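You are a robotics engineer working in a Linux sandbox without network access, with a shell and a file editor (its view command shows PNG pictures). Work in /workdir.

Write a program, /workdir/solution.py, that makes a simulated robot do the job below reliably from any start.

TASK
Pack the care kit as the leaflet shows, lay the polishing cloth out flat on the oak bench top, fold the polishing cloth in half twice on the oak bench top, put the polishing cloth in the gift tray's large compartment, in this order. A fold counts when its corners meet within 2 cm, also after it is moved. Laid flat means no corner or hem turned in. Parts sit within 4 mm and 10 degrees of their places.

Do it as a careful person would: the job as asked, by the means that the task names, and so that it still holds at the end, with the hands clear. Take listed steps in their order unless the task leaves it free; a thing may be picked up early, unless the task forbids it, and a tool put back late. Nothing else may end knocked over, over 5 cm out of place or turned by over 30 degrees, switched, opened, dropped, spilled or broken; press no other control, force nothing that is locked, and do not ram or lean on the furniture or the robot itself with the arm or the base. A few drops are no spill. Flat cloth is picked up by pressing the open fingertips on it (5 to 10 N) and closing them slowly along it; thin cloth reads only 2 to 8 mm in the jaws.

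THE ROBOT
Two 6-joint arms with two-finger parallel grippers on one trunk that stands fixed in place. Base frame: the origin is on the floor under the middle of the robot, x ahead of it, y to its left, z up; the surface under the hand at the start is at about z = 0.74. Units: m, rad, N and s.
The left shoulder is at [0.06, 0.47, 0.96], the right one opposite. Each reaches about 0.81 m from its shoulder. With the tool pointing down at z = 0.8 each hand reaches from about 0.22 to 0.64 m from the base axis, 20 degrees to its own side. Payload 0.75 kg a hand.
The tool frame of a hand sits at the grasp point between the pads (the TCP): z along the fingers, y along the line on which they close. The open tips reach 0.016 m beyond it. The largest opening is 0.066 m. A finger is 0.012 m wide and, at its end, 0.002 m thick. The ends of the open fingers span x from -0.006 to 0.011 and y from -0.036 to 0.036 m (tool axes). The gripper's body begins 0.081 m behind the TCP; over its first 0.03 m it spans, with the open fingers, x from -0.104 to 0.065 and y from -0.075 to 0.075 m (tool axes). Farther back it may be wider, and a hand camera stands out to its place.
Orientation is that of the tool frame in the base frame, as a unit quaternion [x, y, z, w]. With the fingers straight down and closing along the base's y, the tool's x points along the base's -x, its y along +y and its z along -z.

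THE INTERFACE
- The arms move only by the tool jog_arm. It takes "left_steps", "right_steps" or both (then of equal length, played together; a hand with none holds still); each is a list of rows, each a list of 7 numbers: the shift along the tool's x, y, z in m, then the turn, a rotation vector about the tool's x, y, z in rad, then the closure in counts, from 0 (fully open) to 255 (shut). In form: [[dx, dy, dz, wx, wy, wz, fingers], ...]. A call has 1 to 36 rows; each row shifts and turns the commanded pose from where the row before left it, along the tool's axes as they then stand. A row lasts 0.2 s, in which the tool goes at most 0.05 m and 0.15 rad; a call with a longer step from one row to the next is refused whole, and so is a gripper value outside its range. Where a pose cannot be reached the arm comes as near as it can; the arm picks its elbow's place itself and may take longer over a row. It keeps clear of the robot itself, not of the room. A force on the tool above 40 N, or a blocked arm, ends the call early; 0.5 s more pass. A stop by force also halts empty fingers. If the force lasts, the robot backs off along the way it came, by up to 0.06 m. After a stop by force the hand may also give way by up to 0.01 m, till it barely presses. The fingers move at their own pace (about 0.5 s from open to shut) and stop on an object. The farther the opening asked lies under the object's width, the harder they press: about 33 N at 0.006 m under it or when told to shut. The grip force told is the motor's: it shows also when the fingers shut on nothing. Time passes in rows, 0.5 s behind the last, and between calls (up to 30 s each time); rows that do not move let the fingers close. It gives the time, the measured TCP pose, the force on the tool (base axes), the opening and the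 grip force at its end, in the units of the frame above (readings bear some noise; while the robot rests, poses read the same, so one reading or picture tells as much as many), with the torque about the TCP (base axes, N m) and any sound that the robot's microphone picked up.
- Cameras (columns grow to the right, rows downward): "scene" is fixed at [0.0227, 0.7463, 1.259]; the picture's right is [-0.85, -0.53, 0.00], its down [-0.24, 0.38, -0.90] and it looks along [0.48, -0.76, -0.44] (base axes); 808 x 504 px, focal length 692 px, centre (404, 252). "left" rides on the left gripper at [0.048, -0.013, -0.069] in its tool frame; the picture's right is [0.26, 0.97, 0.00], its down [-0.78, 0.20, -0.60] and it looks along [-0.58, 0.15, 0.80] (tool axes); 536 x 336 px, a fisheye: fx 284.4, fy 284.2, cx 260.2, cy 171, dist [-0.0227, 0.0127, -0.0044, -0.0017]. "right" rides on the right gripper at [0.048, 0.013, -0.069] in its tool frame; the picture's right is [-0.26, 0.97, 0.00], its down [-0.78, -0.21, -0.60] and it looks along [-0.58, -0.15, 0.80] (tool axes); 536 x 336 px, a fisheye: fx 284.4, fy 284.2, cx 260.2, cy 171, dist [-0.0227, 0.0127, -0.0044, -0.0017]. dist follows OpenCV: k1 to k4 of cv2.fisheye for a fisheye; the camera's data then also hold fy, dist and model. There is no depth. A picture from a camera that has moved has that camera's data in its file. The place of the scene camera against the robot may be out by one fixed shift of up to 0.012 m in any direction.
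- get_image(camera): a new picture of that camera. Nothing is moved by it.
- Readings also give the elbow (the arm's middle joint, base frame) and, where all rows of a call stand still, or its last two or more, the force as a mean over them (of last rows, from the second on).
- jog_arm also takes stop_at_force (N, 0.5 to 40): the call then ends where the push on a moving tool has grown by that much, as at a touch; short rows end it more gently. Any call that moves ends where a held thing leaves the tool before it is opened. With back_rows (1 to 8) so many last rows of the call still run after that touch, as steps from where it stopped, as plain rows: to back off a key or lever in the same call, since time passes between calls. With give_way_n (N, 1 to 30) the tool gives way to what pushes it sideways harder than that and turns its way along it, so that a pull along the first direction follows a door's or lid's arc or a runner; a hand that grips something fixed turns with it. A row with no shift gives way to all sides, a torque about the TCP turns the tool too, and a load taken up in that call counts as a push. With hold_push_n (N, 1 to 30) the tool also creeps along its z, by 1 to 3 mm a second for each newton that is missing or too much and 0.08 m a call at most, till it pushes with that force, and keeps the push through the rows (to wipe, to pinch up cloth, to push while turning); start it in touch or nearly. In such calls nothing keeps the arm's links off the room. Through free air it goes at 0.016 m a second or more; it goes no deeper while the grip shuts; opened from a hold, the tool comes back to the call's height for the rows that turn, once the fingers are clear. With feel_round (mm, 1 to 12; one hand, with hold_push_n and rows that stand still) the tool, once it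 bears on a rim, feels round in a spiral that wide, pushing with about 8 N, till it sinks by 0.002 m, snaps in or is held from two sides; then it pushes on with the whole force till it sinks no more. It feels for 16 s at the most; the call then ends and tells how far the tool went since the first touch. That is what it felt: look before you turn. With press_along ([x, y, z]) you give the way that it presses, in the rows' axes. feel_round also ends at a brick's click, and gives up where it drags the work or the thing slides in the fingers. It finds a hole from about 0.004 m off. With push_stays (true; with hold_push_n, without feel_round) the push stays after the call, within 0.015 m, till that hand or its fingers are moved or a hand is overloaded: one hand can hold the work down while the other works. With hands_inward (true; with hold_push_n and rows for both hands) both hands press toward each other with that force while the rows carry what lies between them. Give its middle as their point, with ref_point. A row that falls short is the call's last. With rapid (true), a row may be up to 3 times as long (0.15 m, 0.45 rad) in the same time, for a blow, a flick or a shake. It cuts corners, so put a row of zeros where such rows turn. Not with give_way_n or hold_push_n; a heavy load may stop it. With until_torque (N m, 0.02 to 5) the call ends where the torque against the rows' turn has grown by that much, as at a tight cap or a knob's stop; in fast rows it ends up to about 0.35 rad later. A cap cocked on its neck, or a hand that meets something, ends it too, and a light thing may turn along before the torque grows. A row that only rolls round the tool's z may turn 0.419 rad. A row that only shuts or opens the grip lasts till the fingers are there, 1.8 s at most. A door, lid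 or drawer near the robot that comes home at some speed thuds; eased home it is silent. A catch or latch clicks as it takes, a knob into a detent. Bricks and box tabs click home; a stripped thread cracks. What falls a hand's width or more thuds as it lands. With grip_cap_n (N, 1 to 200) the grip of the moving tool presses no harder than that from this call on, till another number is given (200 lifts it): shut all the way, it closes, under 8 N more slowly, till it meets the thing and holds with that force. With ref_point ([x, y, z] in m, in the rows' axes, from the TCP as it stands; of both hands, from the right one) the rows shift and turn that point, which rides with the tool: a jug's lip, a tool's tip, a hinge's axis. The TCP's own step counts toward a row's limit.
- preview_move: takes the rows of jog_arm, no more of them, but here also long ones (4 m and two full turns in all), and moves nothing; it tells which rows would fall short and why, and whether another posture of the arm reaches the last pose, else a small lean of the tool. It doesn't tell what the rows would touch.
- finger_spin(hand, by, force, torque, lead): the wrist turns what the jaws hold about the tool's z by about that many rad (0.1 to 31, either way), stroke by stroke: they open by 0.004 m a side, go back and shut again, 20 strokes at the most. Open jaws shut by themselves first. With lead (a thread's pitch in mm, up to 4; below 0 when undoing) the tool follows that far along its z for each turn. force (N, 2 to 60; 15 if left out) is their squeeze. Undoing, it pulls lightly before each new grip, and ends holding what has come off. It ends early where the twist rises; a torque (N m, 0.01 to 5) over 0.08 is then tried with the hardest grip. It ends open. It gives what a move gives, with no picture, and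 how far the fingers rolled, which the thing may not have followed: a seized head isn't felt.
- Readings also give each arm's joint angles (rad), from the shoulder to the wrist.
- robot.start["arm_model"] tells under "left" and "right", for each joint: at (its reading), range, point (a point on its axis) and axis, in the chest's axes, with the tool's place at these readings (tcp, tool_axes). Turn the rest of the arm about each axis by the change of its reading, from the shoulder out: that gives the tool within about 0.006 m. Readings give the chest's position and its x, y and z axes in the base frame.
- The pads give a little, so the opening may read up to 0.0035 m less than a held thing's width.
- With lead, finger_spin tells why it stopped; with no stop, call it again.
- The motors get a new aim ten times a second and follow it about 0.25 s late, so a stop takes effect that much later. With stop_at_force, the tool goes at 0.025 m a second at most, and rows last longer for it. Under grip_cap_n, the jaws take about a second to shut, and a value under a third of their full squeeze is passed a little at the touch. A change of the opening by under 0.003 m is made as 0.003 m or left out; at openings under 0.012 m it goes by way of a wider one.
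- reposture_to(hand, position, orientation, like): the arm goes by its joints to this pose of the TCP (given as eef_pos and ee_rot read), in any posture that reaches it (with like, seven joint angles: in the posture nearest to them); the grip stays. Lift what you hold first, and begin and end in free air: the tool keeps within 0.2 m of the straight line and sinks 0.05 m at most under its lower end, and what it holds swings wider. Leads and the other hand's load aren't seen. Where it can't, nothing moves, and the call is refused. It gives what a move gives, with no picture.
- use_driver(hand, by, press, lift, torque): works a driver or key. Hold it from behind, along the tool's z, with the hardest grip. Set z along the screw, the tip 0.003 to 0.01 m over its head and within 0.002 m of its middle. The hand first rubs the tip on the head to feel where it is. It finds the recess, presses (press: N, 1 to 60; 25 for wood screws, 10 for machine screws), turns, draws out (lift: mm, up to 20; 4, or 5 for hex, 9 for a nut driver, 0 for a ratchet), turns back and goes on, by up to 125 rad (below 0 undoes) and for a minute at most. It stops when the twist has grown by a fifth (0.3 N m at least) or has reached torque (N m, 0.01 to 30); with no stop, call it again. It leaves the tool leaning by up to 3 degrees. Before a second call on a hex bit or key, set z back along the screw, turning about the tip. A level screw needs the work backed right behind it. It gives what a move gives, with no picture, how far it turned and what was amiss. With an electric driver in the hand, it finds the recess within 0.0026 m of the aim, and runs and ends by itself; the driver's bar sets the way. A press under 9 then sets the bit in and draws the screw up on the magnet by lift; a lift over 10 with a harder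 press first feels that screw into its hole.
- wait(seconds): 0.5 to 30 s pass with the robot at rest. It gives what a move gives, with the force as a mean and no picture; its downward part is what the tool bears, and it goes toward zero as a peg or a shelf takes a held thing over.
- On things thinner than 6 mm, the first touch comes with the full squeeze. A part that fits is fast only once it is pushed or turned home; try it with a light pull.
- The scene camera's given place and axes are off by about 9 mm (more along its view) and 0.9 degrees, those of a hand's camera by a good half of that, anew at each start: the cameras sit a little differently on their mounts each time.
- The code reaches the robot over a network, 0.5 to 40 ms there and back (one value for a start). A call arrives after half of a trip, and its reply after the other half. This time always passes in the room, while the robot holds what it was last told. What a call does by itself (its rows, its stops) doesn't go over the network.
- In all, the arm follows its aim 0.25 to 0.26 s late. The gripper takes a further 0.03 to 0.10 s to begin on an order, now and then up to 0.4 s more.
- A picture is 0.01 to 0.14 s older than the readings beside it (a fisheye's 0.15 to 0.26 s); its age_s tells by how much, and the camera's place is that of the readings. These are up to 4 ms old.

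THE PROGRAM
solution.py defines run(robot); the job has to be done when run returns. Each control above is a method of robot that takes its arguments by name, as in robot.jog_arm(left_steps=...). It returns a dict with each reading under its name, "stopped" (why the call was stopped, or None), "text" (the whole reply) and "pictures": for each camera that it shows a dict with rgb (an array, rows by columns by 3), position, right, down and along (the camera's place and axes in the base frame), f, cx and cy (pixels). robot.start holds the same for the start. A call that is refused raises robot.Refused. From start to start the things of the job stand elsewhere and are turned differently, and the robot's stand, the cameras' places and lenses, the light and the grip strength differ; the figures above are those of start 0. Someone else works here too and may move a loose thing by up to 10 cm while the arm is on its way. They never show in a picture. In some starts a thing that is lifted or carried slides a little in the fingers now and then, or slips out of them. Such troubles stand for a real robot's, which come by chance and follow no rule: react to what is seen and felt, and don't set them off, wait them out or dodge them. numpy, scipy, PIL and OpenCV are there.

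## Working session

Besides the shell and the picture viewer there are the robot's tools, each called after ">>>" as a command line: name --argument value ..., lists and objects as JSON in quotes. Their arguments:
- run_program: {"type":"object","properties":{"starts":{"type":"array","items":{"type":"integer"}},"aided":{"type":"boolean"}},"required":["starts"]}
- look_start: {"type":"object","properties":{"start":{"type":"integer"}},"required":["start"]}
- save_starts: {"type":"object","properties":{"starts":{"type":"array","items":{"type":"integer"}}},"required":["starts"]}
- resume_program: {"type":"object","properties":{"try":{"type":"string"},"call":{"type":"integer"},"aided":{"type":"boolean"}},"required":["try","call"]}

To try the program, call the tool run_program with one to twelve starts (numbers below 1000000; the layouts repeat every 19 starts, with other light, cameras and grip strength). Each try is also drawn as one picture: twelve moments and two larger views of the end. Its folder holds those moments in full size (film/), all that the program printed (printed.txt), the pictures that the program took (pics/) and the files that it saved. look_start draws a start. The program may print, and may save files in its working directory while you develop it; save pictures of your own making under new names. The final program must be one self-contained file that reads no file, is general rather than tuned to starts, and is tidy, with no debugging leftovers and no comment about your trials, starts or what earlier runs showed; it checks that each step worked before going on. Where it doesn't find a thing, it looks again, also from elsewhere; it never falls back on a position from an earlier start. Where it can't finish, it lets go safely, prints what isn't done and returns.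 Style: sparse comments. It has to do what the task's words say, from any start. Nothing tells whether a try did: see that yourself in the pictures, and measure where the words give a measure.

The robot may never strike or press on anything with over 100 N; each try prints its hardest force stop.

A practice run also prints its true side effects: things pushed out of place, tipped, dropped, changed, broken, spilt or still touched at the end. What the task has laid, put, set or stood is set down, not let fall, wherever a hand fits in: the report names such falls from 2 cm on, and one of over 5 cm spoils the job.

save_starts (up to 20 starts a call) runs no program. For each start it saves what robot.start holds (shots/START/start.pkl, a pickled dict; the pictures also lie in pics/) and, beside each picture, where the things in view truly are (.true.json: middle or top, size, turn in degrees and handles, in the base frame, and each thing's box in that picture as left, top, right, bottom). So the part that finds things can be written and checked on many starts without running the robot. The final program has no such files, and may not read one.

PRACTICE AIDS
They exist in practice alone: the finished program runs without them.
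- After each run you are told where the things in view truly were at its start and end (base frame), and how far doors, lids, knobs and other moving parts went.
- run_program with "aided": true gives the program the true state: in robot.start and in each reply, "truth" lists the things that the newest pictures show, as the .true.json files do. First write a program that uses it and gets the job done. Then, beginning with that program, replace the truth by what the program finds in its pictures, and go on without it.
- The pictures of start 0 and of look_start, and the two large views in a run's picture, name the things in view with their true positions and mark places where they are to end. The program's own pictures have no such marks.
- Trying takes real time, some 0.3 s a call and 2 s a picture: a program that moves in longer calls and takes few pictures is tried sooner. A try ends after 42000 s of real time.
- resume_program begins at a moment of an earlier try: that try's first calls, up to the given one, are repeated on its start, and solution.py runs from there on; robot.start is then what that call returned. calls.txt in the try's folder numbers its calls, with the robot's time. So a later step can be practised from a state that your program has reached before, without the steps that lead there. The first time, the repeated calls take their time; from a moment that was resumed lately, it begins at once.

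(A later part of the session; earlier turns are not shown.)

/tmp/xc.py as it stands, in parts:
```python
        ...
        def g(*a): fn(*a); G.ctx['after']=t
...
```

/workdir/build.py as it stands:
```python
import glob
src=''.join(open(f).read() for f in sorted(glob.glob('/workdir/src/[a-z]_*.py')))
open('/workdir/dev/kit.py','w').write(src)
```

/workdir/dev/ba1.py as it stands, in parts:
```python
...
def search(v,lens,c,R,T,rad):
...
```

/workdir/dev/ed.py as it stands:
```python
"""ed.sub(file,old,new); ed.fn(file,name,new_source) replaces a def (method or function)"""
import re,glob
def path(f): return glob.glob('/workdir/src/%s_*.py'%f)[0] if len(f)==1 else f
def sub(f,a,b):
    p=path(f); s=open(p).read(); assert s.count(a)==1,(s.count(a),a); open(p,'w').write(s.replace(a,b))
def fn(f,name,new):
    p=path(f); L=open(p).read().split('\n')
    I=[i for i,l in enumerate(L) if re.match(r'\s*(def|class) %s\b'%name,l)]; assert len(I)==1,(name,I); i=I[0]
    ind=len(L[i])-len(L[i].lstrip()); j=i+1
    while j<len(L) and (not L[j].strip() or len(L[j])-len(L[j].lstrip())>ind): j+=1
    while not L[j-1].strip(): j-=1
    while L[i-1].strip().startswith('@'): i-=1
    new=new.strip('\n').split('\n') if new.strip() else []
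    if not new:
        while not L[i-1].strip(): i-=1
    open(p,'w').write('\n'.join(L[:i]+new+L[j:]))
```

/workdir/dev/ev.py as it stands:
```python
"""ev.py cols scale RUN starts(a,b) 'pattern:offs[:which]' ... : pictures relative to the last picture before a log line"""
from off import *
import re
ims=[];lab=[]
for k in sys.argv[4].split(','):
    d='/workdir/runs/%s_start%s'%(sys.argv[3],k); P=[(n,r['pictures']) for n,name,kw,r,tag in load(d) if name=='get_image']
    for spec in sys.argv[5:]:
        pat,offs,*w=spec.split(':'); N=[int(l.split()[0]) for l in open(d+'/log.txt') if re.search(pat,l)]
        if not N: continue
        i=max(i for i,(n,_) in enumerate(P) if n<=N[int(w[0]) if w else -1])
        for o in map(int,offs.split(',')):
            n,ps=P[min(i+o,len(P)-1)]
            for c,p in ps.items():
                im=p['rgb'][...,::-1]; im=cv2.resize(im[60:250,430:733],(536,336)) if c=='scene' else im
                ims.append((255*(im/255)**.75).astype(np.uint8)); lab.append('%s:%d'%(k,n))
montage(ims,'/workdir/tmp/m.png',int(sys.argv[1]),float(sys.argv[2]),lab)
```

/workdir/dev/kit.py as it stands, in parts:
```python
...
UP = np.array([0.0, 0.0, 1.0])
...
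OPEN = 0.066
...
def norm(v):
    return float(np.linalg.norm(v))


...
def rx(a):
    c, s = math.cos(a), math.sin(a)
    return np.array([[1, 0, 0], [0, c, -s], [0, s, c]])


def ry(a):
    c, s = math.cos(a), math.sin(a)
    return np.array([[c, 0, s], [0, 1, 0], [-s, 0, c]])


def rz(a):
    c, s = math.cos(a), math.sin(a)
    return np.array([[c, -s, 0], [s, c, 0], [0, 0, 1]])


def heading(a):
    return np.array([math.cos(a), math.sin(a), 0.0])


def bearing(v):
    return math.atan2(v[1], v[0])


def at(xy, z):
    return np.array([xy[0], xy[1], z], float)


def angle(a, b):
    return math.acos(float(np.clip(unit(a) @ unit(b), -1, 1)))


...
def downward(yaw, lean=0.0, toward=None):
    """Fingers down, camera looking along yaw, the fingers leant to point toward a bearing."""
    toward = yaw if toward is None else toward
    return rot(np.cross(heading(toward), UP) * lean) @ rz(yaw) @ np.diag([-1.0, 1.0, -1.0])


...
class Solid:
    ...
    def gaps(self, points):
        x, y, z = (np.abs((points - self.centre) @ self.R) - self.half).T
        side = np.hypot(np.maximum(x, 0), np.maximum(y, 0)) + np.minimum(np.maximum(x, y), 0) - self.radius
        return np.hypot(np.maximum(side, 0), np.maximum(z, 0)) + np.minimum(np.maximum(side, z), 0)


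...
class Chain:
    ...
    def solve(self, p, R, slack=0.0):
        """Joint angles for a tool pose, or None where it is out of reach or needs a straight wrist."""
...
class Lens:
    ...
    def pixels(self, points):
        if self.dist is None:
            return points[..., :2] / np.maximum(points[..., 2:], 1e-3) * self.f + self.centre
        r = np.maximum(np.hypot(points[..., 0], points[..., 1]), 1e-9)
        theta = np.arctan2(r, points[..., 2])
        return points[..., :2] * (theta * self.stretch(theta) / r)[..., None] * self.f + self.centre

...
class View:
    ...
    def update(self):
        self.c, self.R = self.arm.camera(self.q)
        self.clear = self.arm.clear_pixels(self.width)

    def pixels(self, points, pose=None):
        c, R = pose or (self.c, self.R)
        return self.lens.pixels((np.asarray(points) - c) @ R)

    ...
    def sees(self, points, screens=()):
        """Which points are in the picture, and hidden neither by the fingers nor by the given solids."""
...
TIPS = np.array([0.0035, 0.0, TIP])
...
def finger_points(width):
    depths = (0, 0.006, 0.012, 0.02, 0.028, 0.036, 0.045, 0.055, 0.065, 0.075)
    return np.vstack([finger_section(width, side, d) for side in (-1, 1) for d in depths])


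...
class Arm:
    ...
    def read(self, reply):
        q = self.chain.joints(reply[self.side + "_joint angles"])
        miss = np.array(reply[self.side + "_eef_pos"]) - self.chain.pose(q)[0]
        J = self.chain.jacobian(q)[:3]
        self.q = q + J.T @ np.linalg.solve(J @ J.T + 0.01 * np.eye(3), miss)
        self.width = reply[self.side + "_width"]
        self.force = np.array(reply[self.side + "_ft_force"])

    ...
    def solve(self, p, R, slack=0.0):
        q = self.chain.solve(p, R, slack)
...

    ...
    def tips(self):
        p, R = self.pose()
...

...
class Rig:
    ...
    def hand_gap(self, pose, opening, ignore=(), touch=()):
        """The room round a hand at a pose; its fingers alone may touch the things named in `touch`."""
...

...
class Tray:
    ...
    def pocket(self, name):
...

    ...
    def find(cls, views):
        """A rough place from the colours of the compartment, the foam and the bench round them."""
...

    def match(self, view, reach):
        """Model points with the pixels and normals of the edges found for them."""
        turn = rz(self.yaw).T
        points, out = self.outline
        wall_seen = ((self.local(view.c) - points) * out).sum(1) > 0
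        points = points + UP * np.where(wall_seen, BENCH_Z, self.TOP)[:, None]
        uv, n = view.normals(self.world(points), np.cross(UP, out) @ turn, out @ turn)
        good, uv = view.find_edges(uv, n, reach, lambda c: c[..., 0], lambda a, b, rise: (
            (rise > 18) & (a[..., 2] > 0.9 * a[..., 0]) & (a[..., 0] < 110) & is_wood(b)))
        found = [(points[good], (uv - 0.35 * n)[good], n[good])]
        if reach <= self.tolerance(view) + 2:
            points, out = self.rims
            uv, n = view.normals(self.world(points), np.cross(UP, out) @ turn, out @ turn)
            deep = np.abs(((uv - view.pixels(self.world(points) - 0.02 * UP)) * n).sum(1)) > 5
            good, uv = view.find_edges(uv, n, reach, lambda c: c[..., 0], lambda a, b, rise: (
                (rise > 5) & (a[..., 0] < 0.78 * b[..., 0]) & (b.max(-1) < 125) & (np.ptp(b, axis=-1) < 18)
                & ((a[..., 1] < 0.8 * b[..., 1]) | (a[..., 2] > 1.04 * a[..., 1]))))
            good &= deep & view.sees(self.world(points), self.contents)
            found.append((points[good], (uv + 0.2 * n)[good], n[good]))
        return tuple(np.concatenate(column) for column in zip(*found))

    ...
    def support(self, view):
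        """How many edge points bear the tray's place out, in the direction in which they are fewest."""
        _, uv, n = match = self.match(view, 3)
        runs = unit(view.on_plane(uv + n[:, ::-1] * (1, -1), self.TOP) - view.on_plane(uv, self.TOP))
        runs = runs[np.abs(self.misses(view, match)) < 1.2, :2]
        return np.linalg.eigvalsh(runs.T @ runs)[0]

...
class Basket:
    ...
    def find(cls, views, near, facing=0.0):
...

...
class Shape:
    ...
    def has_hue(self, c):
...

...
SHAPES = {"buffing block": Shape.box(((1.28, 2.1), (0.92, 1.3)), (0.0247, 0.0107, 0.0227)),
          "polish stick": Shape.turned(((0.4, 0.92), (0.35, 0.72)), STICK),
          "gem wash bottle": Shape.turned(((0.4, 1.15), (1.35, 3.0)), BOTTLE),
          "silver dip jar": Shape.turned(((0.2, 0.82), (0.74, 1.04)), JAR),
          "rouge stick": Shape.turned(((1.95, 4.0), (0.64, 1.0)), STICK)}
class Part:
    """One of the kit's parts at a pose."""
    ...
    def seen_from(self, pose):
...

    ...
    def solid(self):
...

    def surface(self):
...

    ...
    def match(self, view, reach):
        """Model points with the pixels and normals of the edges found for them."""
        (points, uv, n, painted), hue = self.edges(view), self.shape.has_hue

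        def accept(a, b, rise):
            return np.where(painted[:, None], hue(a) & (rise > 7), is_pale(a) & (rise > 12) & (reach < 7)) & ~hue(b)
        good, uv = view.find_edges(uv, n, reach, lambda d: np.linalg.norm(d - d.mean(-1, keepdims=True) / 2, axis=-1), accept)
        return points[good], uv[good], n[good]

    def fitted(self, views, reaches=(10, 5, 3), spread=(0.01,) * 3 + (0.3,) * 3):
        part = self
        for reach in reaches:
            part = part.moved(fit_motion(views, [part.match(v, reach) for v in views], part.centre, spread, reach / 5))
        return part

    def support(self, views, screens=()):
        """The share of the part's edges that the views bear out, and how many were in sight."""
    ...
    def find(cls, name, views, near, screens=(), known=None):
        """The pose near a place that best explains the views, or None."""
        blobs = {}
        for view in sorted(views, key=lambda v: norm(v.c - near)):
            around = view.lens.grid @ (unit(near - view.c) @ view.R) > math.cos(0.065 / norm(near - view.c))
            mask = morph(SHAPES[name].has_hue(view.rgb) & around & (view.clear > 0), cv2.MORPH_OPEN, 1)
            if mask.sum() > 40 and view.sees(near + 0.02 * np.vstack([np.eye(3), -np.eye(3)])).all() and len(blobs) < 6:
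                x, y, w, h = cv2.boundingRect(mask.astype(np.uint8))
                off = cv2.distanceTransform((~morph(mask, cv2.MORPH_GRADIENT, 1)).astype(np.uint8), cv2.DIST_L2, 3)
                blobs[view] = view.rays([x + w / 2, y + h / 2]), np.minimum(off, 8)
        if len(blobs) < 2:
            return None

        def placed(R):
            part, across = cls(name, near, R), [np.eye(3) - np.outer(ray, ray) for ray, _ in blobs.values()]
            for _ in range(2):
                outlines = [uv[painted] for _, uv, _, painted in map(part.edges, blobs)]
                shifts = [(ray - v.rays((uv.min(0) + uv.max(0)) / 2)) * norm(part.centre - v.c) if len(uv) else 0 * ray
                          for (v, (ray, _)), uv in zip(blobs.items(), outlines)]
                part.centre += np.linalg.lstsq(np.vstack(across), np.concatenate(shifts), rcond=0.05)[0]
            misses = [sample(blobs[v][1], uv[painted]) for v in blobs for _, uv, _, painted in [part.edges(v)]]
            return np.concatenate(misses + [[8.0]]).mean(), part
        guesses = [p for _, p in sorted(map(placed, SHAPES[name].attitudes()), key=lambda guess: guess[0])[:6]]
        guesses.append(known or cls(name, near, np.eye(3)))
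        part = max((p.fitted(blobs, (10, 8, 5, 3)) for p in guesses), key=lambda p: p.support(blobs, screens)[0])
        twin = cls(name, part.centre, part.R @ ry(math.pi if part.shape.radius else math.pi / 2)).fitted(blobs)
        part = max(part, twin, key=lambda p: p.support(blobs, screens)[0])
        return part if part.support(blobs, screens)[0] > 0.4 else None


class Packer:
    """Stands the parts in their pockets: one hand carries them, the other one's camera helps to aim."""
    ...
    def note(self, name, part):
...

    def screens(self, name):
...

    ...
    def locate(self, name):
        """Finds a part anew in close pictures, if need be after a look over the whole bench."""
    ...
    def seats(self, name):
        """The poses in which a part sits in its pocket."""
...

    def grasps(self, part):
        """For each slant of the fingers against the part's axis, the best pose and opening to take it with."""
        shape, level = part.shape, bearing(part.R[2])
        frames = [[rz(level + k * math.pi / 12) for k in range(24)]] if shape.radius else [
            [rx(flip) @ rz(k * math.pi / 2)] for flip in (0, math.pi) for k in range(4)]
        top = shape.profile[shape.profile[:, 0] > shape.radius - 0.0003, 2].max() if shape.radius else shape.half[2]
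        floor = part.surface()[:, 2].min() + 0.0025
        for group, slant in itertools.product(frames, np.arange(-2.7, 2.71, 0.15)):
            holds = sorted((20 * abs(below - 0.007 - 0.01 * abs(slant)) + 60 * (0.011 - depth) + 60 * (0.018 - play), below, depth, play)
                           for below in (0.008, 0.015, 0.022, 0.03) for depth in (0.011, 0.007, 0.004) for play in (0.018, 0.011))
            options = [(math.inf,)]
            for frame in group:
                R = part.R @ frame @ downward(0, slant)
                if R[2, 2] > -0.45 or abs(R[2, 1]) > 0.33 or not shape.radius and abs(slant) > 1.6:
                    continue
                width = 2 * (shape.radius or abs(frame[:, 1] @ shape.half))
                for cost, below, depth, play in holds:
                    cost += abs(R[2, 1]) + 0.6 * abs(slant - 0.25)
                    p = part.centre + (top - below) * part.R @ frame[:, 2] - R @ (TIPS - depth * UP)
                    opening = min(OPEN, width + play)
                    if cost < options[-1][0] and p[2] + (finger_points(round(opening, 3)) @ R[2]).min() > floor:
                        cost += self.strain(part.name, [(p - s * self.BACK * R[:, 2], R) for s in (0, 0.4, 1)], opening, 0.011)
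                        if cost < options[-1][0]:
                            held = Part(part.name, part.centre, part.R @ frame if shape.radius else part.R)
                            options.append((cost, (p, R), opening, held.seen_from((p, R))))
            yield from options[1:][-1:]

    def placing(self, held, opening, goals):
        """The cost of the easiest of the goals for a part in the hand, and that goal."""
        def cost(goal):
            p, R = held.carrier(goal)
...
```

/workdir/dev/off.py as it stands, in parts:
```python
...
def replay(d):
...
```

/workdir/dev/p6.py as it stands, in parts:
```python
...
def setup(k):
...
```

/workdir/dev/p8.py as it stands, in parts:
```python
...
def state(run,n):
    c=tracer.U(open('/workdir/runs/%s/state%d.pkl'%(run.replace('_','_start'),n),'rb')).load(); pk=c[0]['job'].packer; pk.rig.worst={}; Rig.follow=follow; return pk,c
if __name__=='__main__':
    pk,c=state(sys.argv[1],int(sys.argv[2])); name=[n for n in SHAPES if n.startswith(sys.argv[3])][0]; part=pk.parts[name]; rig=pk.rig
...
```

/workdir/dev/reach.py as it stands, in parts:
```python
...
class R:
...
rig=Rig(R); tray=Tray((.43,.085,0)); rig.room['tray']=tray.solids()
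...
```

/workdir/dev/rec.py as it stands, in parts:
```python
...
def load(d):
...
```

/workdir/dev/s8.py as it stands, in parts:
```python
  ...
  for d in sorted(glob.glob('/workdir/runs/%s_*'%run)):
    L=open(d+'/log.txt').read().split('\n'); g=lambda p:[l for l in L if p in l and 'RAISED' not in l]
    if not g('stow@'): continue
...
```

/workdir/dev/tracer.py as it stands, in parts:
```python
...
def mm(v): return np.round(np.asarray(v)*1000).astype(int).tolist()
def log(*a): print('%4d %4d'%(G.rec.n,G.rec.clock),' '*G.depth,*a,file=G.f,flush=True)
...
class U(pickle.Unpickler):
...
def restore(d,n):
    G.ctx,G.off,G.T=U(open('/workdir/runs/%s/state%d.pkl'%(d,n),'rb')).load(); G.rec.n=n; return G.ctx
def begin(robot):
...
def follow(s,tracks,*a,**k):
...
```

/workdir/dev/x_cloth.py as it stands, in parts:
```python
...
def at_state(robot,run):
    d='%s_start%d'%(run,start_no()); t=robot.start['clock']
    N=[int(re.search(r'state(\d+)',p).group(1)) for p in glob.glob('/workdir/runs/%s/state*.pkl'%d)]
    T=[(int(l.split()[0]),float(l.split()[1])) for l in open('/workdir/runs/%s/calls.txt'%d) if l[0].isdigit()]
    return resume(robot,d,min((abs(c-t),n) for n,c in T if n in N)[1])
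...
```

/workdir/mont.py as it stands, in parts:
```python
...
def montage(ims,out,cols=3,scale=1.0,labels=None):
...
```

```bash
cd /workdir/dev; cat > /tmp/d.py <<'EOF'
import sys; sys.path[:0]=['/workdir/dev']
from p8 import *
pk,c=state('112_103',212); name='rouge stick'; part=pk.parts[name]; rig=pk.rig
_s=Packer.strain
def strain(s,name,poses,op,ample):
    r=_s(s,name,poses,op,ample); p,R=poses[0]
    if abs(R[2,1])<.05:
        J=[s.arm.solve(*x,.012) for x in poses]
        print('lean %.0f'%math.degrees(math.atan2(R[0,2],-R[2,2])),R[:,0].round(1),'%.1f'%r,J[0].round(2) if J[0] is not None else None,[j is None for j in J], mm(rig.hand_gap(poses[0],op,(name,),('bench','board'))))
    return r
Packer.strain=strain
list(pk.grasps(part)); print(pk.arm.chain.limits)
EOF
python3 /tmp/d.py | awk '!s[$2 $3 $4]++' | cut -c1-150 | head -40
```

```text
lean -56 [-0.6  0.1  0.8] inf None [True, True, True] -19
lean -48 [-0.7  0.1  0.7] inf None [True, True, True] 4
lean -39 [-0.8  0.1  0.6] 0.0 [-0.11  1.06  1.03  0.02  1.75 -0.04] [False, False, False] 27
lean -31 [-0.9  0.1  0.5] 0.0 [-0.11  0.93  1.23  0.02  1.53 -0.04] [False, False, False] 50
lean -22 [-0.9  0.1  0.4] 0.0 [-0.11  0.81  1.41  0.02  1.32 -0.04] [False, False, False] 63
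lean -13 [-1.   0.1  0.2] 0.0 [-0.11  0.69  1.62  0.02  1.08 -0.04] [False, False, False] 72
lean -5 [-1.   0.1  0.1] 0.0 [-0.11  0.61  1.77  0.02  0.86 -0.04] [False, False, False] 77
lean 4 [-1.   0.1 -0.1] 0.0 [-0.11  0.54  1.91  0.02  0.64 -0.04] [False, False, False] 83
lean 12 [-1.   0.1 -0.2] 0.2 [-0.11  0.47  2.05  0.02  0.42 -0.04] [False, False, False] 78
lean 21 [-0.9  0.1 -0.4] inf [-0.11  0.44  2.17  0.03  0.18 -0.05] [False, False, False] 65
lean 29 [-0.9  0.1 -0.5] inf None [True, True, True] 51
lean 38 [-0.8  0.1 -0.6] inf None [True, True, True] 37
lean 47 [-0.7  0.1 -0.7] inf None [True, True, True] 21
lean 55 [-0.6  0.1 -0.8] inf None [True, True, True] 6
lean 55 [ 0.6 -0.1  0.8] inf None [True, True, True] -16
lean 47 [ 0.7 -0.1  0.7] inf None [True, True, True] 7
lean 38 [ 0.8 -0.1  0.6] inf None [True, True, True] 30
lean 29 [ 0.9 -0.1  0.5] inf None [True, True, True] 53
lean 21 [ 0.9 -0.1  0.4] inf None [True, True, True] 75
lean 12 [ 1.  -0.1  0.2] inf None [True, True, True] 90
lean 4 [ 1.  -0.1  0.1] inf None [True, True, True] 84
lean -5 [ 1.  -0.1 -0.1] inf None [True, True, True] 79
lean -13 [ 1.  -0.1 -0.2] inf None [True, True, True] 74
lean -22 [ 0.9 -0.1 -0.4] inf None [True, True, True] 63
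lean -31 [ 0.9 -0.1 -0.5] inf None [True, True, True] 50
lean -39 [ 0.8 -0.1 -0.6] inf None [True, True, True] 35
lean -48 [ 0.7 -0.1 -0.7] inf None [True, True, True] 19
lean -56 [ 0.6 -0.1 -0.8] inf None [True, True, True] 4
[[-3.0543  3.0543]
 [-1.8151  1.2217]
 [ 0.0349  3.1067]
 [-1.8326  2.1991]
 [-3.0543  3.0543]]
```

```bash
cd /workdir/dev; grep -n "def sees" -A12 kit.py | cut -d- -f2-; grep -n "def fit_motion" -A20 kit.py | cut -d- -f2-; python3 ev.py 4 .75 112 100,103,105 'KIT buf.*gem:-1,0:0' 'KIT buf.*gem:-1,0:-1'
```

```text
268:    def sees(self, points, screens=()):
        """Which points are in the picture, and hidden neither by the fingers nor by the given solids."""
        seen = sample(self.clear, self.pixels(points), cv2.INTER_NEAREST) > 0
        if screens:
            sight = points[:, None] + unit(self.c - points)[:, None] * np.geomspace(0.003, 0.12, 24)[:, None]
            for solid in screens:
                seen &= solid.gaps(sight.reshape(-1, 3)).reshape(sight.shape[:2]).min(1) > 0
        return seen

    def normals(self, points, along, outward, pose=None):
        uv = self.pixels(points, pose)
        t = unit(self.pixels(points + 1e-4 * unit(along), pose) - uv)
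        n = np.stack([-t[..., 1], t[..., 0]], -1)
301:def fit_motion(views, matches, about, spread, scale):
    """The shift and the turn about a place that best bring model points onto the edges found for them."""
    slopes, misses = [], []
    for view, (points, uv, n) in zip(views, matches):
        here = view.pixels(points)
        slope = np.column_stack([((view.pixels(points + step) - here) * n).sum(1) / 1e-4 for step in 1e-4 * np.eye(3)])
        slopes.append(np.hstack([slope, np.cross(points - about, slope)]) * spread)
        misses.append(((uv - here) * n).sum(1))
    J, r, x = np.vstack(slopes), np.concatenate(misses), np.zeros(6)
    for widen in (4, 3, 2, 1.5, 1, 1, 1):
        weighted = J.T / ((widen * scale) ** 2 + (r - J @ x) ** 2)
        x = np.linalg.solve(weighted @ J + np.eye(6), weighted @ r)
    return x * spread


class Plan:
    """A grid over part of the bench, to lay pictures out on."""

    def __init__(self, low, high, cell):
        self.low, self.cell = np.array(low, float), cell
        self.xy = np.dstack(np.meshgrid(*[np.arange(a, b, cell) for a, b in zip(low, high)]))
```

View /workdir/tmp/m.png

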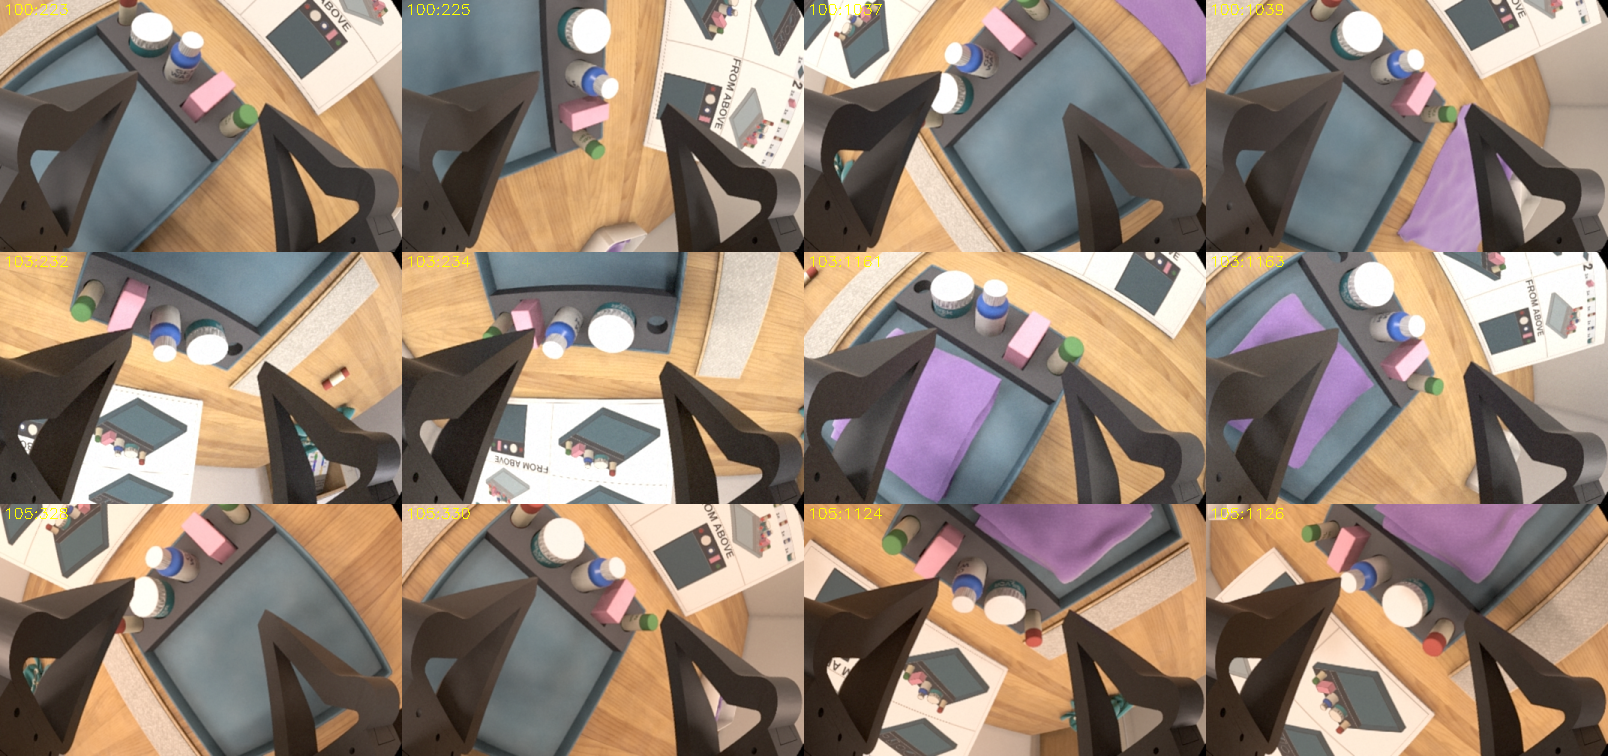

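```bash
cd /workdir/dev; python3 - <<'EOF'
from ed import *
sub('h','''    def match(self, view, reach):''','''    def match(self, view, reach, screens):''')
sub('h','''        return points[good], uv[good], n[good]

    def fitted(self, views, reaches=(10, 5, 3), spread=(0.01,) * 3 + (0.3,) * 3):''','''        good &= view.sees(points, screens)
        return points[good], uv[good], n[good]

    def fitted(self, views, reaches=(10, 5, 3), spread=(0.01,) * 3 + (0.3,) * 3, screens=()):''')
sub('h','[part.match(v, reach) for v in views]','[part.match(v, reach, screens) for v in views]')
sub('h','''self.match(view, 3)
            found += (view.sees(points, screens) & (np.abs(((view.pixels(points) - uv) * n).sum(1)) < 1.5)).sum()''','''self.match(view, 3, screens)
            found += (np.abs(((view.pixels(points) - uv) * n).sum(1)) < 1.5).sum()''')
sub('h','p.fitted(blobs, (10, 8, 5, 3))','p.fitted(blobs, (10, 8, 5, 3), screens=screens)')
sub('h','math.pi / 2)).fitted(blobs)','math.pi / 2)).fitted(blobs, screens=screens)')
sub('b','''            for solid in screens:
                seen &= solid.gaps''','''            for solid in screens:
                if solid.gaps(sight[::12].reshape(-1, 3)).min(initial=1) < 0.015:
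                    seen &= solid.gaps''')
EOF
python3 ../build.py; cat > p9.py <<'EOF'
"""p9.py runs: confirm offline at each kit line"""
from off import *
import tracer
from tracer import mm
def states(d): return sorted(int(re.search(r'state(\d+)',p).group(1)) for p in glob.glob(d+'/state*.pkl'))
def st(d,n): return tracer.U(open('%s/state%d.pkl'%(d,max(k for k in states(d) if k<n)),'rb')).load()
def views(V,arms,rig,a,b):
    for x in rig.arms: arms[x.side].errors=x.errors
    vs=[v for v in V if a<v.n<=b]
    for v in vs: v.update()
    return vs
if __name__=='__main__':
  S={}
  for d in sorted(glob.glob('/workdir/runs/'+sys.argv[1])):
    L,arms,V=replay(d); del L
    for l in open(d+'/log.txt'):
        if re.search(' (kit|KIT) ',l):
            n=int(l.split()[0]); c=st(d,n); pk=c[0]['job'].packer; vs=views(V,arms,pk.rig,n-4,n)[-2:]; vs=pk.tray.follow(vs) or vs; names=[k for k in SHAPES if k[:3]+' [' in l]
            for k in names:
                seat=pk.seats(k)[0]; sc=pk.screens(k); p=seat.fitted(vs,(8,5,3),(.002,.002,.004,.03,.03,.03),sc)
                up=Part(k,seat.centre+.018*UP,seat.R).fitted(vs,(5,3),(.002,.002,.002,.03,.03,.03),sc)
                S.setdefault((k[:3],len(names)>1),[]).append([*(p.centre-seat.centre)*1000,math.degrees(angle(p.R[:,2],UP)),100*p.support(vs,sc)[0],p.support(vs,sc)[1],100*(p.support(vs,sc)[0]-up.support(vs,sc)[0])])
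  for k,a in sorted(S.items()): a=np.array(a); print(k,len(a),*['%.0f/%.0f/%.0f'%tuple(x) for x in np.percentile(a,(0,50,100),axis=0).T])
EOF
time python3 p9.py '112_*'
```

```text
('buf', False) 6 -1/0/1 -2/-1/1 1/1/2 0/1/1 45/94/95 88/91/95 17/56/61
('buf', True) 31 -0/1/2 -2/-0/1 1/2/7 0/1/2 32/92/100 39/78/107 -12/36/56
('gem', False) 5 -0/1/1 -0/0/1 0/1/1 0/1/1 69/77/78 188/198/199 61/69/73
('gem', True) 31 -1/0/1 -0/0/0 1/2/2 0/0/1 52/76/82 194/202/233 43/69/75
('pol', False) 6 -1/-1/1 -1/1/2 0/1/2 0/1/2 48/54/59 148/166/170 44/48/56
('pol', True) 31 -2/-0/1 0/1/2 1/1/2 0/1/2 38/54/65 117/159/170 33/45/53
('rou', False) 5 -0/0/1 -0/-0/0 0/0/1 0/1/1 53/58/62 166/167/167 45/48/52
('rou', True) 23 -1/-1/1 -1/-0/1 0/1/2 0/1/1 31/57/63 44/104/170 29/48/56
('sil', False) 10 -2/-0/1 -1/-1/-0 1/1/2 1/2/3 56/62/69 115/116/116 45/49/62
('sil', True) 31 -2/-0/1 -2/-1/-1 2/2/3 1/2/3 17/65/72 101/116/118 -0/42/47
real	0m27.372s
user	0m26.117s
sys	0m1.415s
```

```bash
cd /workdir/dev; python3 - <<'EOF'
from ed import *
sub('b','''                if solid.gaps(sight[::12].reshape(-1, 3)).min(initial=1) < 0.015:
                    seen &= solid.gaps''','''                seen &= solid.gaps''')
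EOF
python3 ../build.py; cat > p10.py <<'EOF'
"""twin margins at each locate"""
from p9 import *
S={}
for d in sorted(glob.glob('/workdir/runs/'+sys.argv[1])):
    L,arms,V=replay(d); del L
    for l in open(d+'/log.txt'):
        m=re.match(r' *(\d+) +\d+ +locate@(\d+) (\w+ stick|silver dip jar) ',l)
        if m:
            n=int(m.group(1)); k=m.group(3); c=st(d,n); pk=c[0]['job'].packer; vs=views(V,arms,pk.rig,int(m.group(2)),n)[-3:]
            t=[t for v in vs for t in v.truth if t['name']==k][-1]; near=np.array(t['centre'])+c[1]; sc=pk.screens(k); t0=time.process_time()
            p=Part.find(k,vs,near,sc); dt=time.process_time()-t0
            if not p: print(d[-3:],n,k,'none'); continue
            tw=Part(k,p.centre,p.R@ry(math.pi)).fitted(vs,screens=sc); tilt=math.degrees(angle(p.R[:,2],UP)); inp=norm((near-pk.tray.pocket(k))[:2])<.01
            S.setdefault((k[:3],inp),[]).append('%d:%+d%s'%(100*p.support(vs,sc)[0],100*(p.support(vs,sc)[0]-tw.support(vs,sc)[0]),'!'*int(abs(tilt-t['tilt'])>10)))
for k,a in sorted(S.items()): print(k,*a)
print(dt)
EOF
python3 p10.py '112_*'; python3 - <<'EOF'
from off import *
ims=[]
for run,ns in (('112_start102',(243,245,247)),('112_start103',(196,198,200))):
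    for n,name,kw,r,tag in load('/workdir/runs/'+run):
        if n in ns:
            b=[t for t in r['truth'] if t['name']=='rouge stick'][0]; im=r['pictures']['left']['rgb'][...,::-1]; m=SHAPES['rouge stick'].has_hue(im[...,::-1].astype(float)); m[:,:150]=0; m[:,400:]=0; m[200:]=0; y,x=np.median(np.argwhere(m),0).astype(int); ims.append(cv2.resize(cv2.getRectSubPix(im,(130,130),(int(x),int(y))),None,fx=2,fy=2,interpolation=cv2.INTER_CUBIC))
montage(ims,'/workdir/tmp/m.png',6,1,['']*6)
EOF
```

```text
('pol', False) 68:+20 81:+24 78:+24 52:+11 87:+34 78:+22
('pol', True) 55:-1!
('rou', False) 47:+10 58:+13 76:+27 78:+37 81:+50 81:+52 81:+51 82:+53 80:+46 81:+50 79:+46 79:+45 61:+26 79:+44 79:+45 79:+44 83:+50 83:+50 80:+47 83:+51 82:+50 80:+49 83:+49 84:+51 78:+44 81:+27 84:+51 60:+15 78:+33
('rou', True) 60:+4!
('sil', False) 52:+24 59:+25 55:+26 60:+27 43:+20
('sil', True) 58:+34 61:+37 59:+32 62:+40 66:+26 63:+39 67:+33 61:+38 64:+43 65:+39 64:+46 64:+49 46:+31 49:+21 61:+45 60:+43 50:+33 66:+66! 56:+40
0.3473429400000043
```

View /workdir/tmp/m.png

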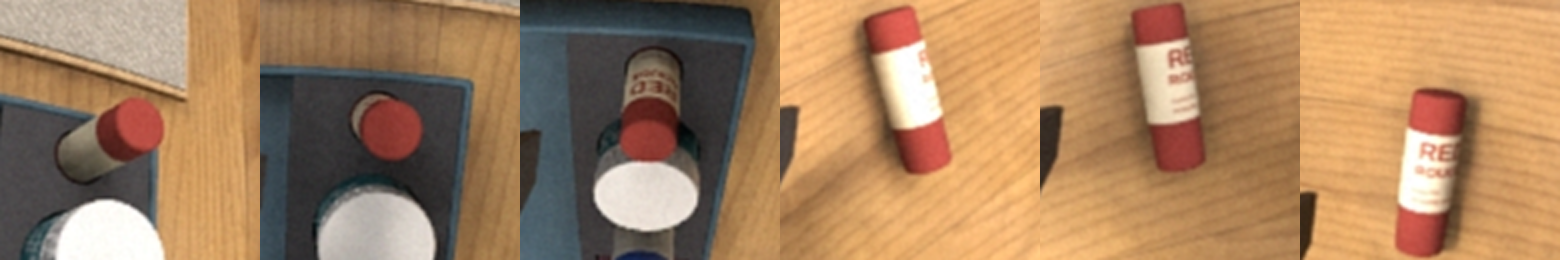

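```bash
cd /workdir/runs; grep -h -o "RAISED.*" 05[0-2]*/log.txt 112*/log.txt | sort | uniq -c | sort -rn | cut -c1-130 | head -14; grep -l "has moved" */log.txt | tr '\n' ' '; awk '$1>=149 && $1<=175' 112_start105/log.txt | cut -c1-170; grep -h "plan kind" -B1 112_*/log.txt | grep locate | awk '{print $0}' | wc -l
```

```text
    106 RAISED Trouble('a pose is out of reach')
     63 RAISED Trouble('the gift tray is nowhere to be seen')
     42 RAISED Trouble('the gem wash bottle cannot be set down')
     16 RAISED Trouble('there is no free way for the left arm')
      9 RAISED RuntimeError('time')
      6 RAISED Trouble('the polish stick does not go into its pocket')
      6 RAISED Trouble('the polish stick cannot be seen in the hand')
      4 RAISED Trouble("the cloth's folds do not come out even")
      3 RAISED RuntimeError('cap')
      2 RAISED Trouble('there is no room to take the rouge stick')
      2 RAISED Trouble('the fingers have missed the rouge stick')
      2 RAISED Trouble('the cloth does not lie flat')
      2 RAISED Trouble('the buffing block does not go into its pocket')
      2 RAISED Trouble('not in its pocket: silver dip jar')
045_start12/log.txt 045_start6/log.txt 046_start0/log.txt 065_start10/log.txt 065_start7/log.txt 081_start11/log.txt 081_start12/log.txt 081_start15/log.txt 081_start17/log.txt 081_start18/log.txt 081_start3/log.txt 081_start6/log.txt 084_start15/log.txt 084_start6/log.txt 085_start10/log.txt 085_start13/log.txt 085_start6/log.txt 085_start7/log.txt 100_start0/log.txt 100_start4/log.txt 100_start5/log.txt  149  223     release@147   w40.5/66.0 T[470, 436, 15] t90
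 149  223    set_down@145   w40.5/66.0 T[470, 436, 15] t90
 149  223   advance@130 gem wash bottle  w40.5/66.0 T[470, 436, 15] t90
 155  234    locate@149 gem wash bottle [476, 433, 15] t89.9 w65.4/66.0 T[470, 436, 15] t90
 155  234      plan kind 0 lean 38 slant 52 held [1, 0, 7]
 163  247       stopped stopped in row 5 (left hand): the held thing left the tool; the commanded pose is now the measured o
 163  247    take@155 RAISED Stopped('stopped in row 5 (left hand): the held thing left the tool; the commanded pose is now the measured on
 163  247   advance@149 RAISED Stopped('stopped in row 5 (left hand): the held thing left the tool; the commanded pose is now the measured on
 165  250    release@163   w12.0/66.0 T[462, 439, 15] t90
61
```

```bash
cd /workdir/dev; python3 - <<'EOF'
from p9 import *
d='/workdir/runs/112_start105'; c=st(d,155); arm=c[0]['job'].rig.left; ims=[]
for n,name,kw,r,tag in load(d):
    if 155<=n<=165:
        if 'left_width' in r: arm.read(r)
        t=[t for t in r.get('truth') or [] if t['name']=='gem wash bottle']
        print(n,name,len(kw.get('left_steps',[])),arm.width,r.get('left_grasp_force'),mm(arm.tips()),arm.force,t and (mm(np.array(t[0]['centre'])+c[1]),t[0].get('turn')),r.get('text','').split('\n')[-1][:80] if r.get('stopped') else '')
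        if name=='get_image': ims.append(r['pictures']['left']['rgb'][...,::-1].copy())
montage(ims,'/workdir/tmp/m.png',3,1,['']*6)
EOF
awk '$1>=165 && $1<=215' ../runs/112_start105/log.txt | cut -c1-150
```

```text
155 get_image 0 0.0405 None [491, 441, 790] [-0.7 -0.8 -8.6] ([470, 436, 755], None) 
156 jog_arm 15 0.0474 0.1 [459, 420, 790] [ 2.2 -1.3  5.4] ([470, 436, 755], None) 
157 get_image 0 0.0474 None [459, 420, 790] [ 2.2 -1.3  5.4] ([470, 436, 755], None) 
158 jog_arm 2 0.0474 0.1 [469, 427, 771] [-7.9  1.7  6. ] ([470, 436, 755], None) 
159 jog_arm 3 0.0474 0.0 [476, 433, 759] [-8.7  2.4  6.5] ([470, 436, 755], None) 
160 jog_arm 2 0.0474 0.1 [482, 438, 749] [-8.1  1.6  7.1] ([470, 436, 755], None) 
161 jog_arm 5 0.0285 24.6 [483, 438, 748] [-8.6  4.5  5.1] ([471, 435, 755], None) 
162 jog_arm 1 0.0285 24.5 [483, 438, 748] [-7.6  3.8  4.8] ([471, 435, 755], None) 
163 jog_arm 5 0.0 19.2 [482, 440, 780] [ 0.8 -0.7  0.6] ([462, 439, 755], None) stopped in row 5 (left hand): the held thing left the tool; the commanded pose i
164 jog_arm 3 0.012 0.1 [481, 439, 780] [-2.1  3.   1.9] ([462, 439, 755], None) 
165 jog_arm 8 0.012 0.1 [457, 420, 818] [10.8 -3.4 -8.4] ([462, 439, 755], None) 
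 165  250    release@163   w12.0/66.0 T[462, 439, 15] t90
 194  282    locate@165 gem wash bottle [468, 437, 16] t90.0 w65.7/66.0 T[462, 439, 15] t90
 194  282      plan kind 0 lean 38 slant 52 held [1, 0, 7]
 202  296    take@194   w28.5/66.0 T[462, 439, 45] t90
 206  306       miss [-0.2  2.1 37.1] rot [ 0.1  1.3 -0. ] dheld [-1.6  2.8 -0.5] 1.5 dtray [  2.1   0.9 -15.8]
 210  309        miss [ 0.2  1.3 25.8] rot [-0.  -0.5  0. ] dheld [ 0.3 -1.6 -1. ] 0.5 dtray [-1.6 -0.7 14.6]
 214  311        miss [-2.1  1.6  8.6] rot [ 0.8  1.1 -0. ] dheld [-0.2 -0.1  0.9] 1.4 dtray [ 0.7  0.1 -7. ]
 214  311     enters@206  True w28.5/66.0 T[517, 80, 51] t1
```

```bash
cd /workdir/dev; python3 - <<'EOF'
from ed import *
sub('i','''                    opening = min(OPEN, width + play)
                    if cost < options[-1][0] and p[2] + (finger_points(round(opening, 3)) @ R[2]).min() > floor:
''','''                    opening = min(OPEN, width + play)
                    if cost < options[-1][0] and p[2] + (finger_points(round(opening, 3)) @ R[2]).min() > floor:
''')
fn('i','grasps','''    def grasps(self, part):
        """For each slant of the fingers against the part's axis, the best pose and opening to take it with."""
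        def fault(slant, below, depth, play):
            over_foot = top + shape.half[2] - below - depth * math.cos(slant) - 0.005 * abs(math.sin(slant))
            return 20 * abs(below - 0.007 - 0.01 * abs(slant)) + 60 * (0.029 - depth - play) + 120 * max(0.0, 0.028 - over_foot)
        shape, level = part.shape, bearing(part.R[2])
        frames = [[rz(level + k * math.pi / 12) for k in range(24)]] if shape.radius else [
            [rx(flip) @ rz(k * math.pi / 2)] for flip in (0, math.pi) for k in range(4)]
        top = shape.profile[shape.profile[:, 0] > shape.radius - 0.0003, 2].max() if shape.radius else shape.half[2]
        floor = part.surface()[:, 2].min() + 0.0025
        for group, slant in itertools.product(frames, np.arange(-2.7, 2.71, 0.15)):
            holds = sorted((fault(slant, *hold), *hold) for hold in
                           itertools.product((0.008, 0.011, 0.015, 0.022, 0.03), (0.011, 0.007, 0.004), (0.018, 0.011)))
            options = [(math.inf,)]
            for frame in group:
                R = part.R @ frame @ downward(0, slant)
                if R[2, 2] > -0.45 or abs(R[2, 1]) > 0.33 or not shape.radius and abs(slant) > 1.6:
                    continue
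                width = 2 * (shape.radius or abs(frame[:, 1] @ shape.half))
                for cost, below, depth, play in holds:
                    cost += abs(R[2, 1]) + 0.6 * abs(slant - 0.25)
                    p = part.centre + (top - below) * part.R @ frame[:, 2] - R @ (TIPS - depth * UP)
                    opening = min(OPEN, width + play)
                    if cost < options[-1][0] and p[2] + (finger_points(round(opening, 3)) @ R[2]).min() > floor:
                        cost += self.strain(part.name, [(p - s * self.BACK * R[:, 2], R) for s in (0, 0.4, 1)], opening, 0.011)
                        if cost < options[-1][0]:
                            held = Part(part.name, part.centre, part.R @ frame if shape.radius else part.R)
                            options.append((cost, (p, R), opening, held.seen_from((p, R))))
            yield from options[1:][-1:]
''')
EOF
python3 ../build.py; cat > /tmp/d.py <<'EOF'
import sys; sys.path[:0]=['/workdir/dev']
from p6 import *
rig,pk=setup(int(sys.argv[1])); sh=pk.arm.chain.shoulder
for n in SHAPES: pk.note(n,None)
for n in SHAPES:
  for reach in (.34,.42):
    out=[]
    for yaw in (-2,-1.6,-1.2,-.8,-.4,0,.4,.8,1.2,1.6,2):
        s=SHAPES[n]; part=Part(n,at(sh+reach*heading(-.1),.74+(s.radius or s.half[0])),rz(yaw-.1)@ry(-math.pi/2)); pk.note(n,part)
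        c=[g[0]+pk.placing(g[3],g[2]-.006,pk.seats(n))[0] for g in pk.grasps(part) if -g[3].R[2,2]>.2 or n[0]=='b']; out.append('%.1f(%d)'%(min(c,default=np.inf),np.isfinite(c).sum()))
    print(n[:3],reach,*out)
  pk.note(n,pk.seats(n)[0])
EOF
export OMP_NUM_THREADS=1; python3 /tmp/d.py 8 > /tmp/a & python3 /tmp/d.py 6; wait; cat /tmp/a
```

```text
buf 0.34 1.0(7) 1.0(8) 0.9(12) 1.0(7) 0.9(6) 0.8(3) 1.0(3) 1.0(4) 1.0(7) 1.0(9) 0.9(12)
buf 0.42 1.0(6) 1.0(6) 1.0(7) 1.0(8) 1.0(3) 0.9(1) 1.4(2) 1.2(3) 1.0(6) 1.0(6) 1.0(9)
pol 0.34 2.4(1) 1.6(2) 1.1(6) 1.7(1) inf(0) inf(0) inf(0) 1.7(1) 1.1(5) 1.1(5) 1.1(5)
pol 0.42 inf(0) inf(0) inf(0) 1.1(3) inf(0) inf(0) inf(0) 1.1(3) 1.1(5) 1.1(5) 1.1(5)
gem 0.34 1.2(1) 1.2(3) 0.8(5) 1.4(4) inf(0) inf(0) inf(0) 1.4(4) 0.8(4) 0.8(4) 0.8(4)
gem 0.42 inf(0) 2.8(1) 1.2(2) 0.8(2) inf(0) inf(0) inf(0) 0.8(4) 0.8(4) 0.8(4) 0.8(4)
sil 0.34 1.2(2) 1.2(4) 0.7(7) 1.1(7) 1.5(2) 2.3(1) 1.5(2) 1.1(7) 0.8(7) 0.8(7) 0.8(7)
sil 0.42 3.0(1) 3.0(1) 1.4(4) 0.9(4) 1.6(2) 2.4(1) 1.5(2) 0.9(7) 0.8(7) 0.8(7) 0.8(7)
rou 0.34 1.6(2) 1.4(5) 1.1(8) 1.4(3) inf(0) inf(0) inf(0) 1.4(3) 1.1(7) 1.1(7) 1.1(7)
rou 0.42 inf(0) inf(0) 1.5(2) 1.1(5) 1.8(1) inf(0) 1.8(1) 1.1(5) 1.1(7) 1.1(7) 1.1(7)
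buf 0.34 1.0(8) 0.9(12) 0.9(12) 1.0(9) 0.8(6) 0.8(3) 0.9(5) 1.1(4) 1.0(8) 0.9(12) 0.9(12)
buf 0.42 1.0(7) 1.0(7) 1.0(12) 1.0(8) 0.9(4) 0.9(1) 1.0(3) 1.1(4) 1.0(7) 1.0(7) 0.9(12)
pol 0.34 1.7(2) 1.0(6) 1.0(6) 1.5(1) inf(0) inf(0) inf(0) 1.5(1) 1.0(5) 1.0(5) 1.0(5)
pol 0.42 inf(0) inf(0) 1.1(4) 1.1(3) inf(0) inf(0) inf(0) 1.1(3) 1.1(5) 1.1(5) 1.0(5)
gem 0.34 1.1(3) 0.8(5) 0.8(5) 1.4(4) inf(0) inf(0) inf(0) 1.4(4) 0.8(4) 0.8(4) 0.8(4)
gem 0.42 1.2(1) 1.2(1) 0.8(5) 0.8(4) inf(0) inf(0) inf(0) 0.8(4) 0.8(4) 0.8(4) 0.8(4)
sil 0.34 1.0(2) 0.7(7) 0.6(7) 1.1(7) 1.5(2) 1.9(1) 1.5(2) 1.1(7) 0.8(7) 0.8(7) 0.8(7)
sil 0.42 2.6(1) 1.7(2) 0.8(7) 0.8(7) 1.5(2) 1.9(1) 1.5(2) 0.8(7) 0.8(7) 0.8(7) 0.8(7)
rou 0.34 1.3(6) 1.1(8) 1.1(8) 1.4(3) inf(0) inf(0) inf(0) 1.4(3) 1.1(7) 1.1(7) 1.1(7)
rou 0.42 1.6(2) 1.6(2) 1.1(7) 1.1(5) 1.8(1) inf(0) 1.8(1) 1.1(5) 1.1(7) 1.1(7) 1.1(7)
```

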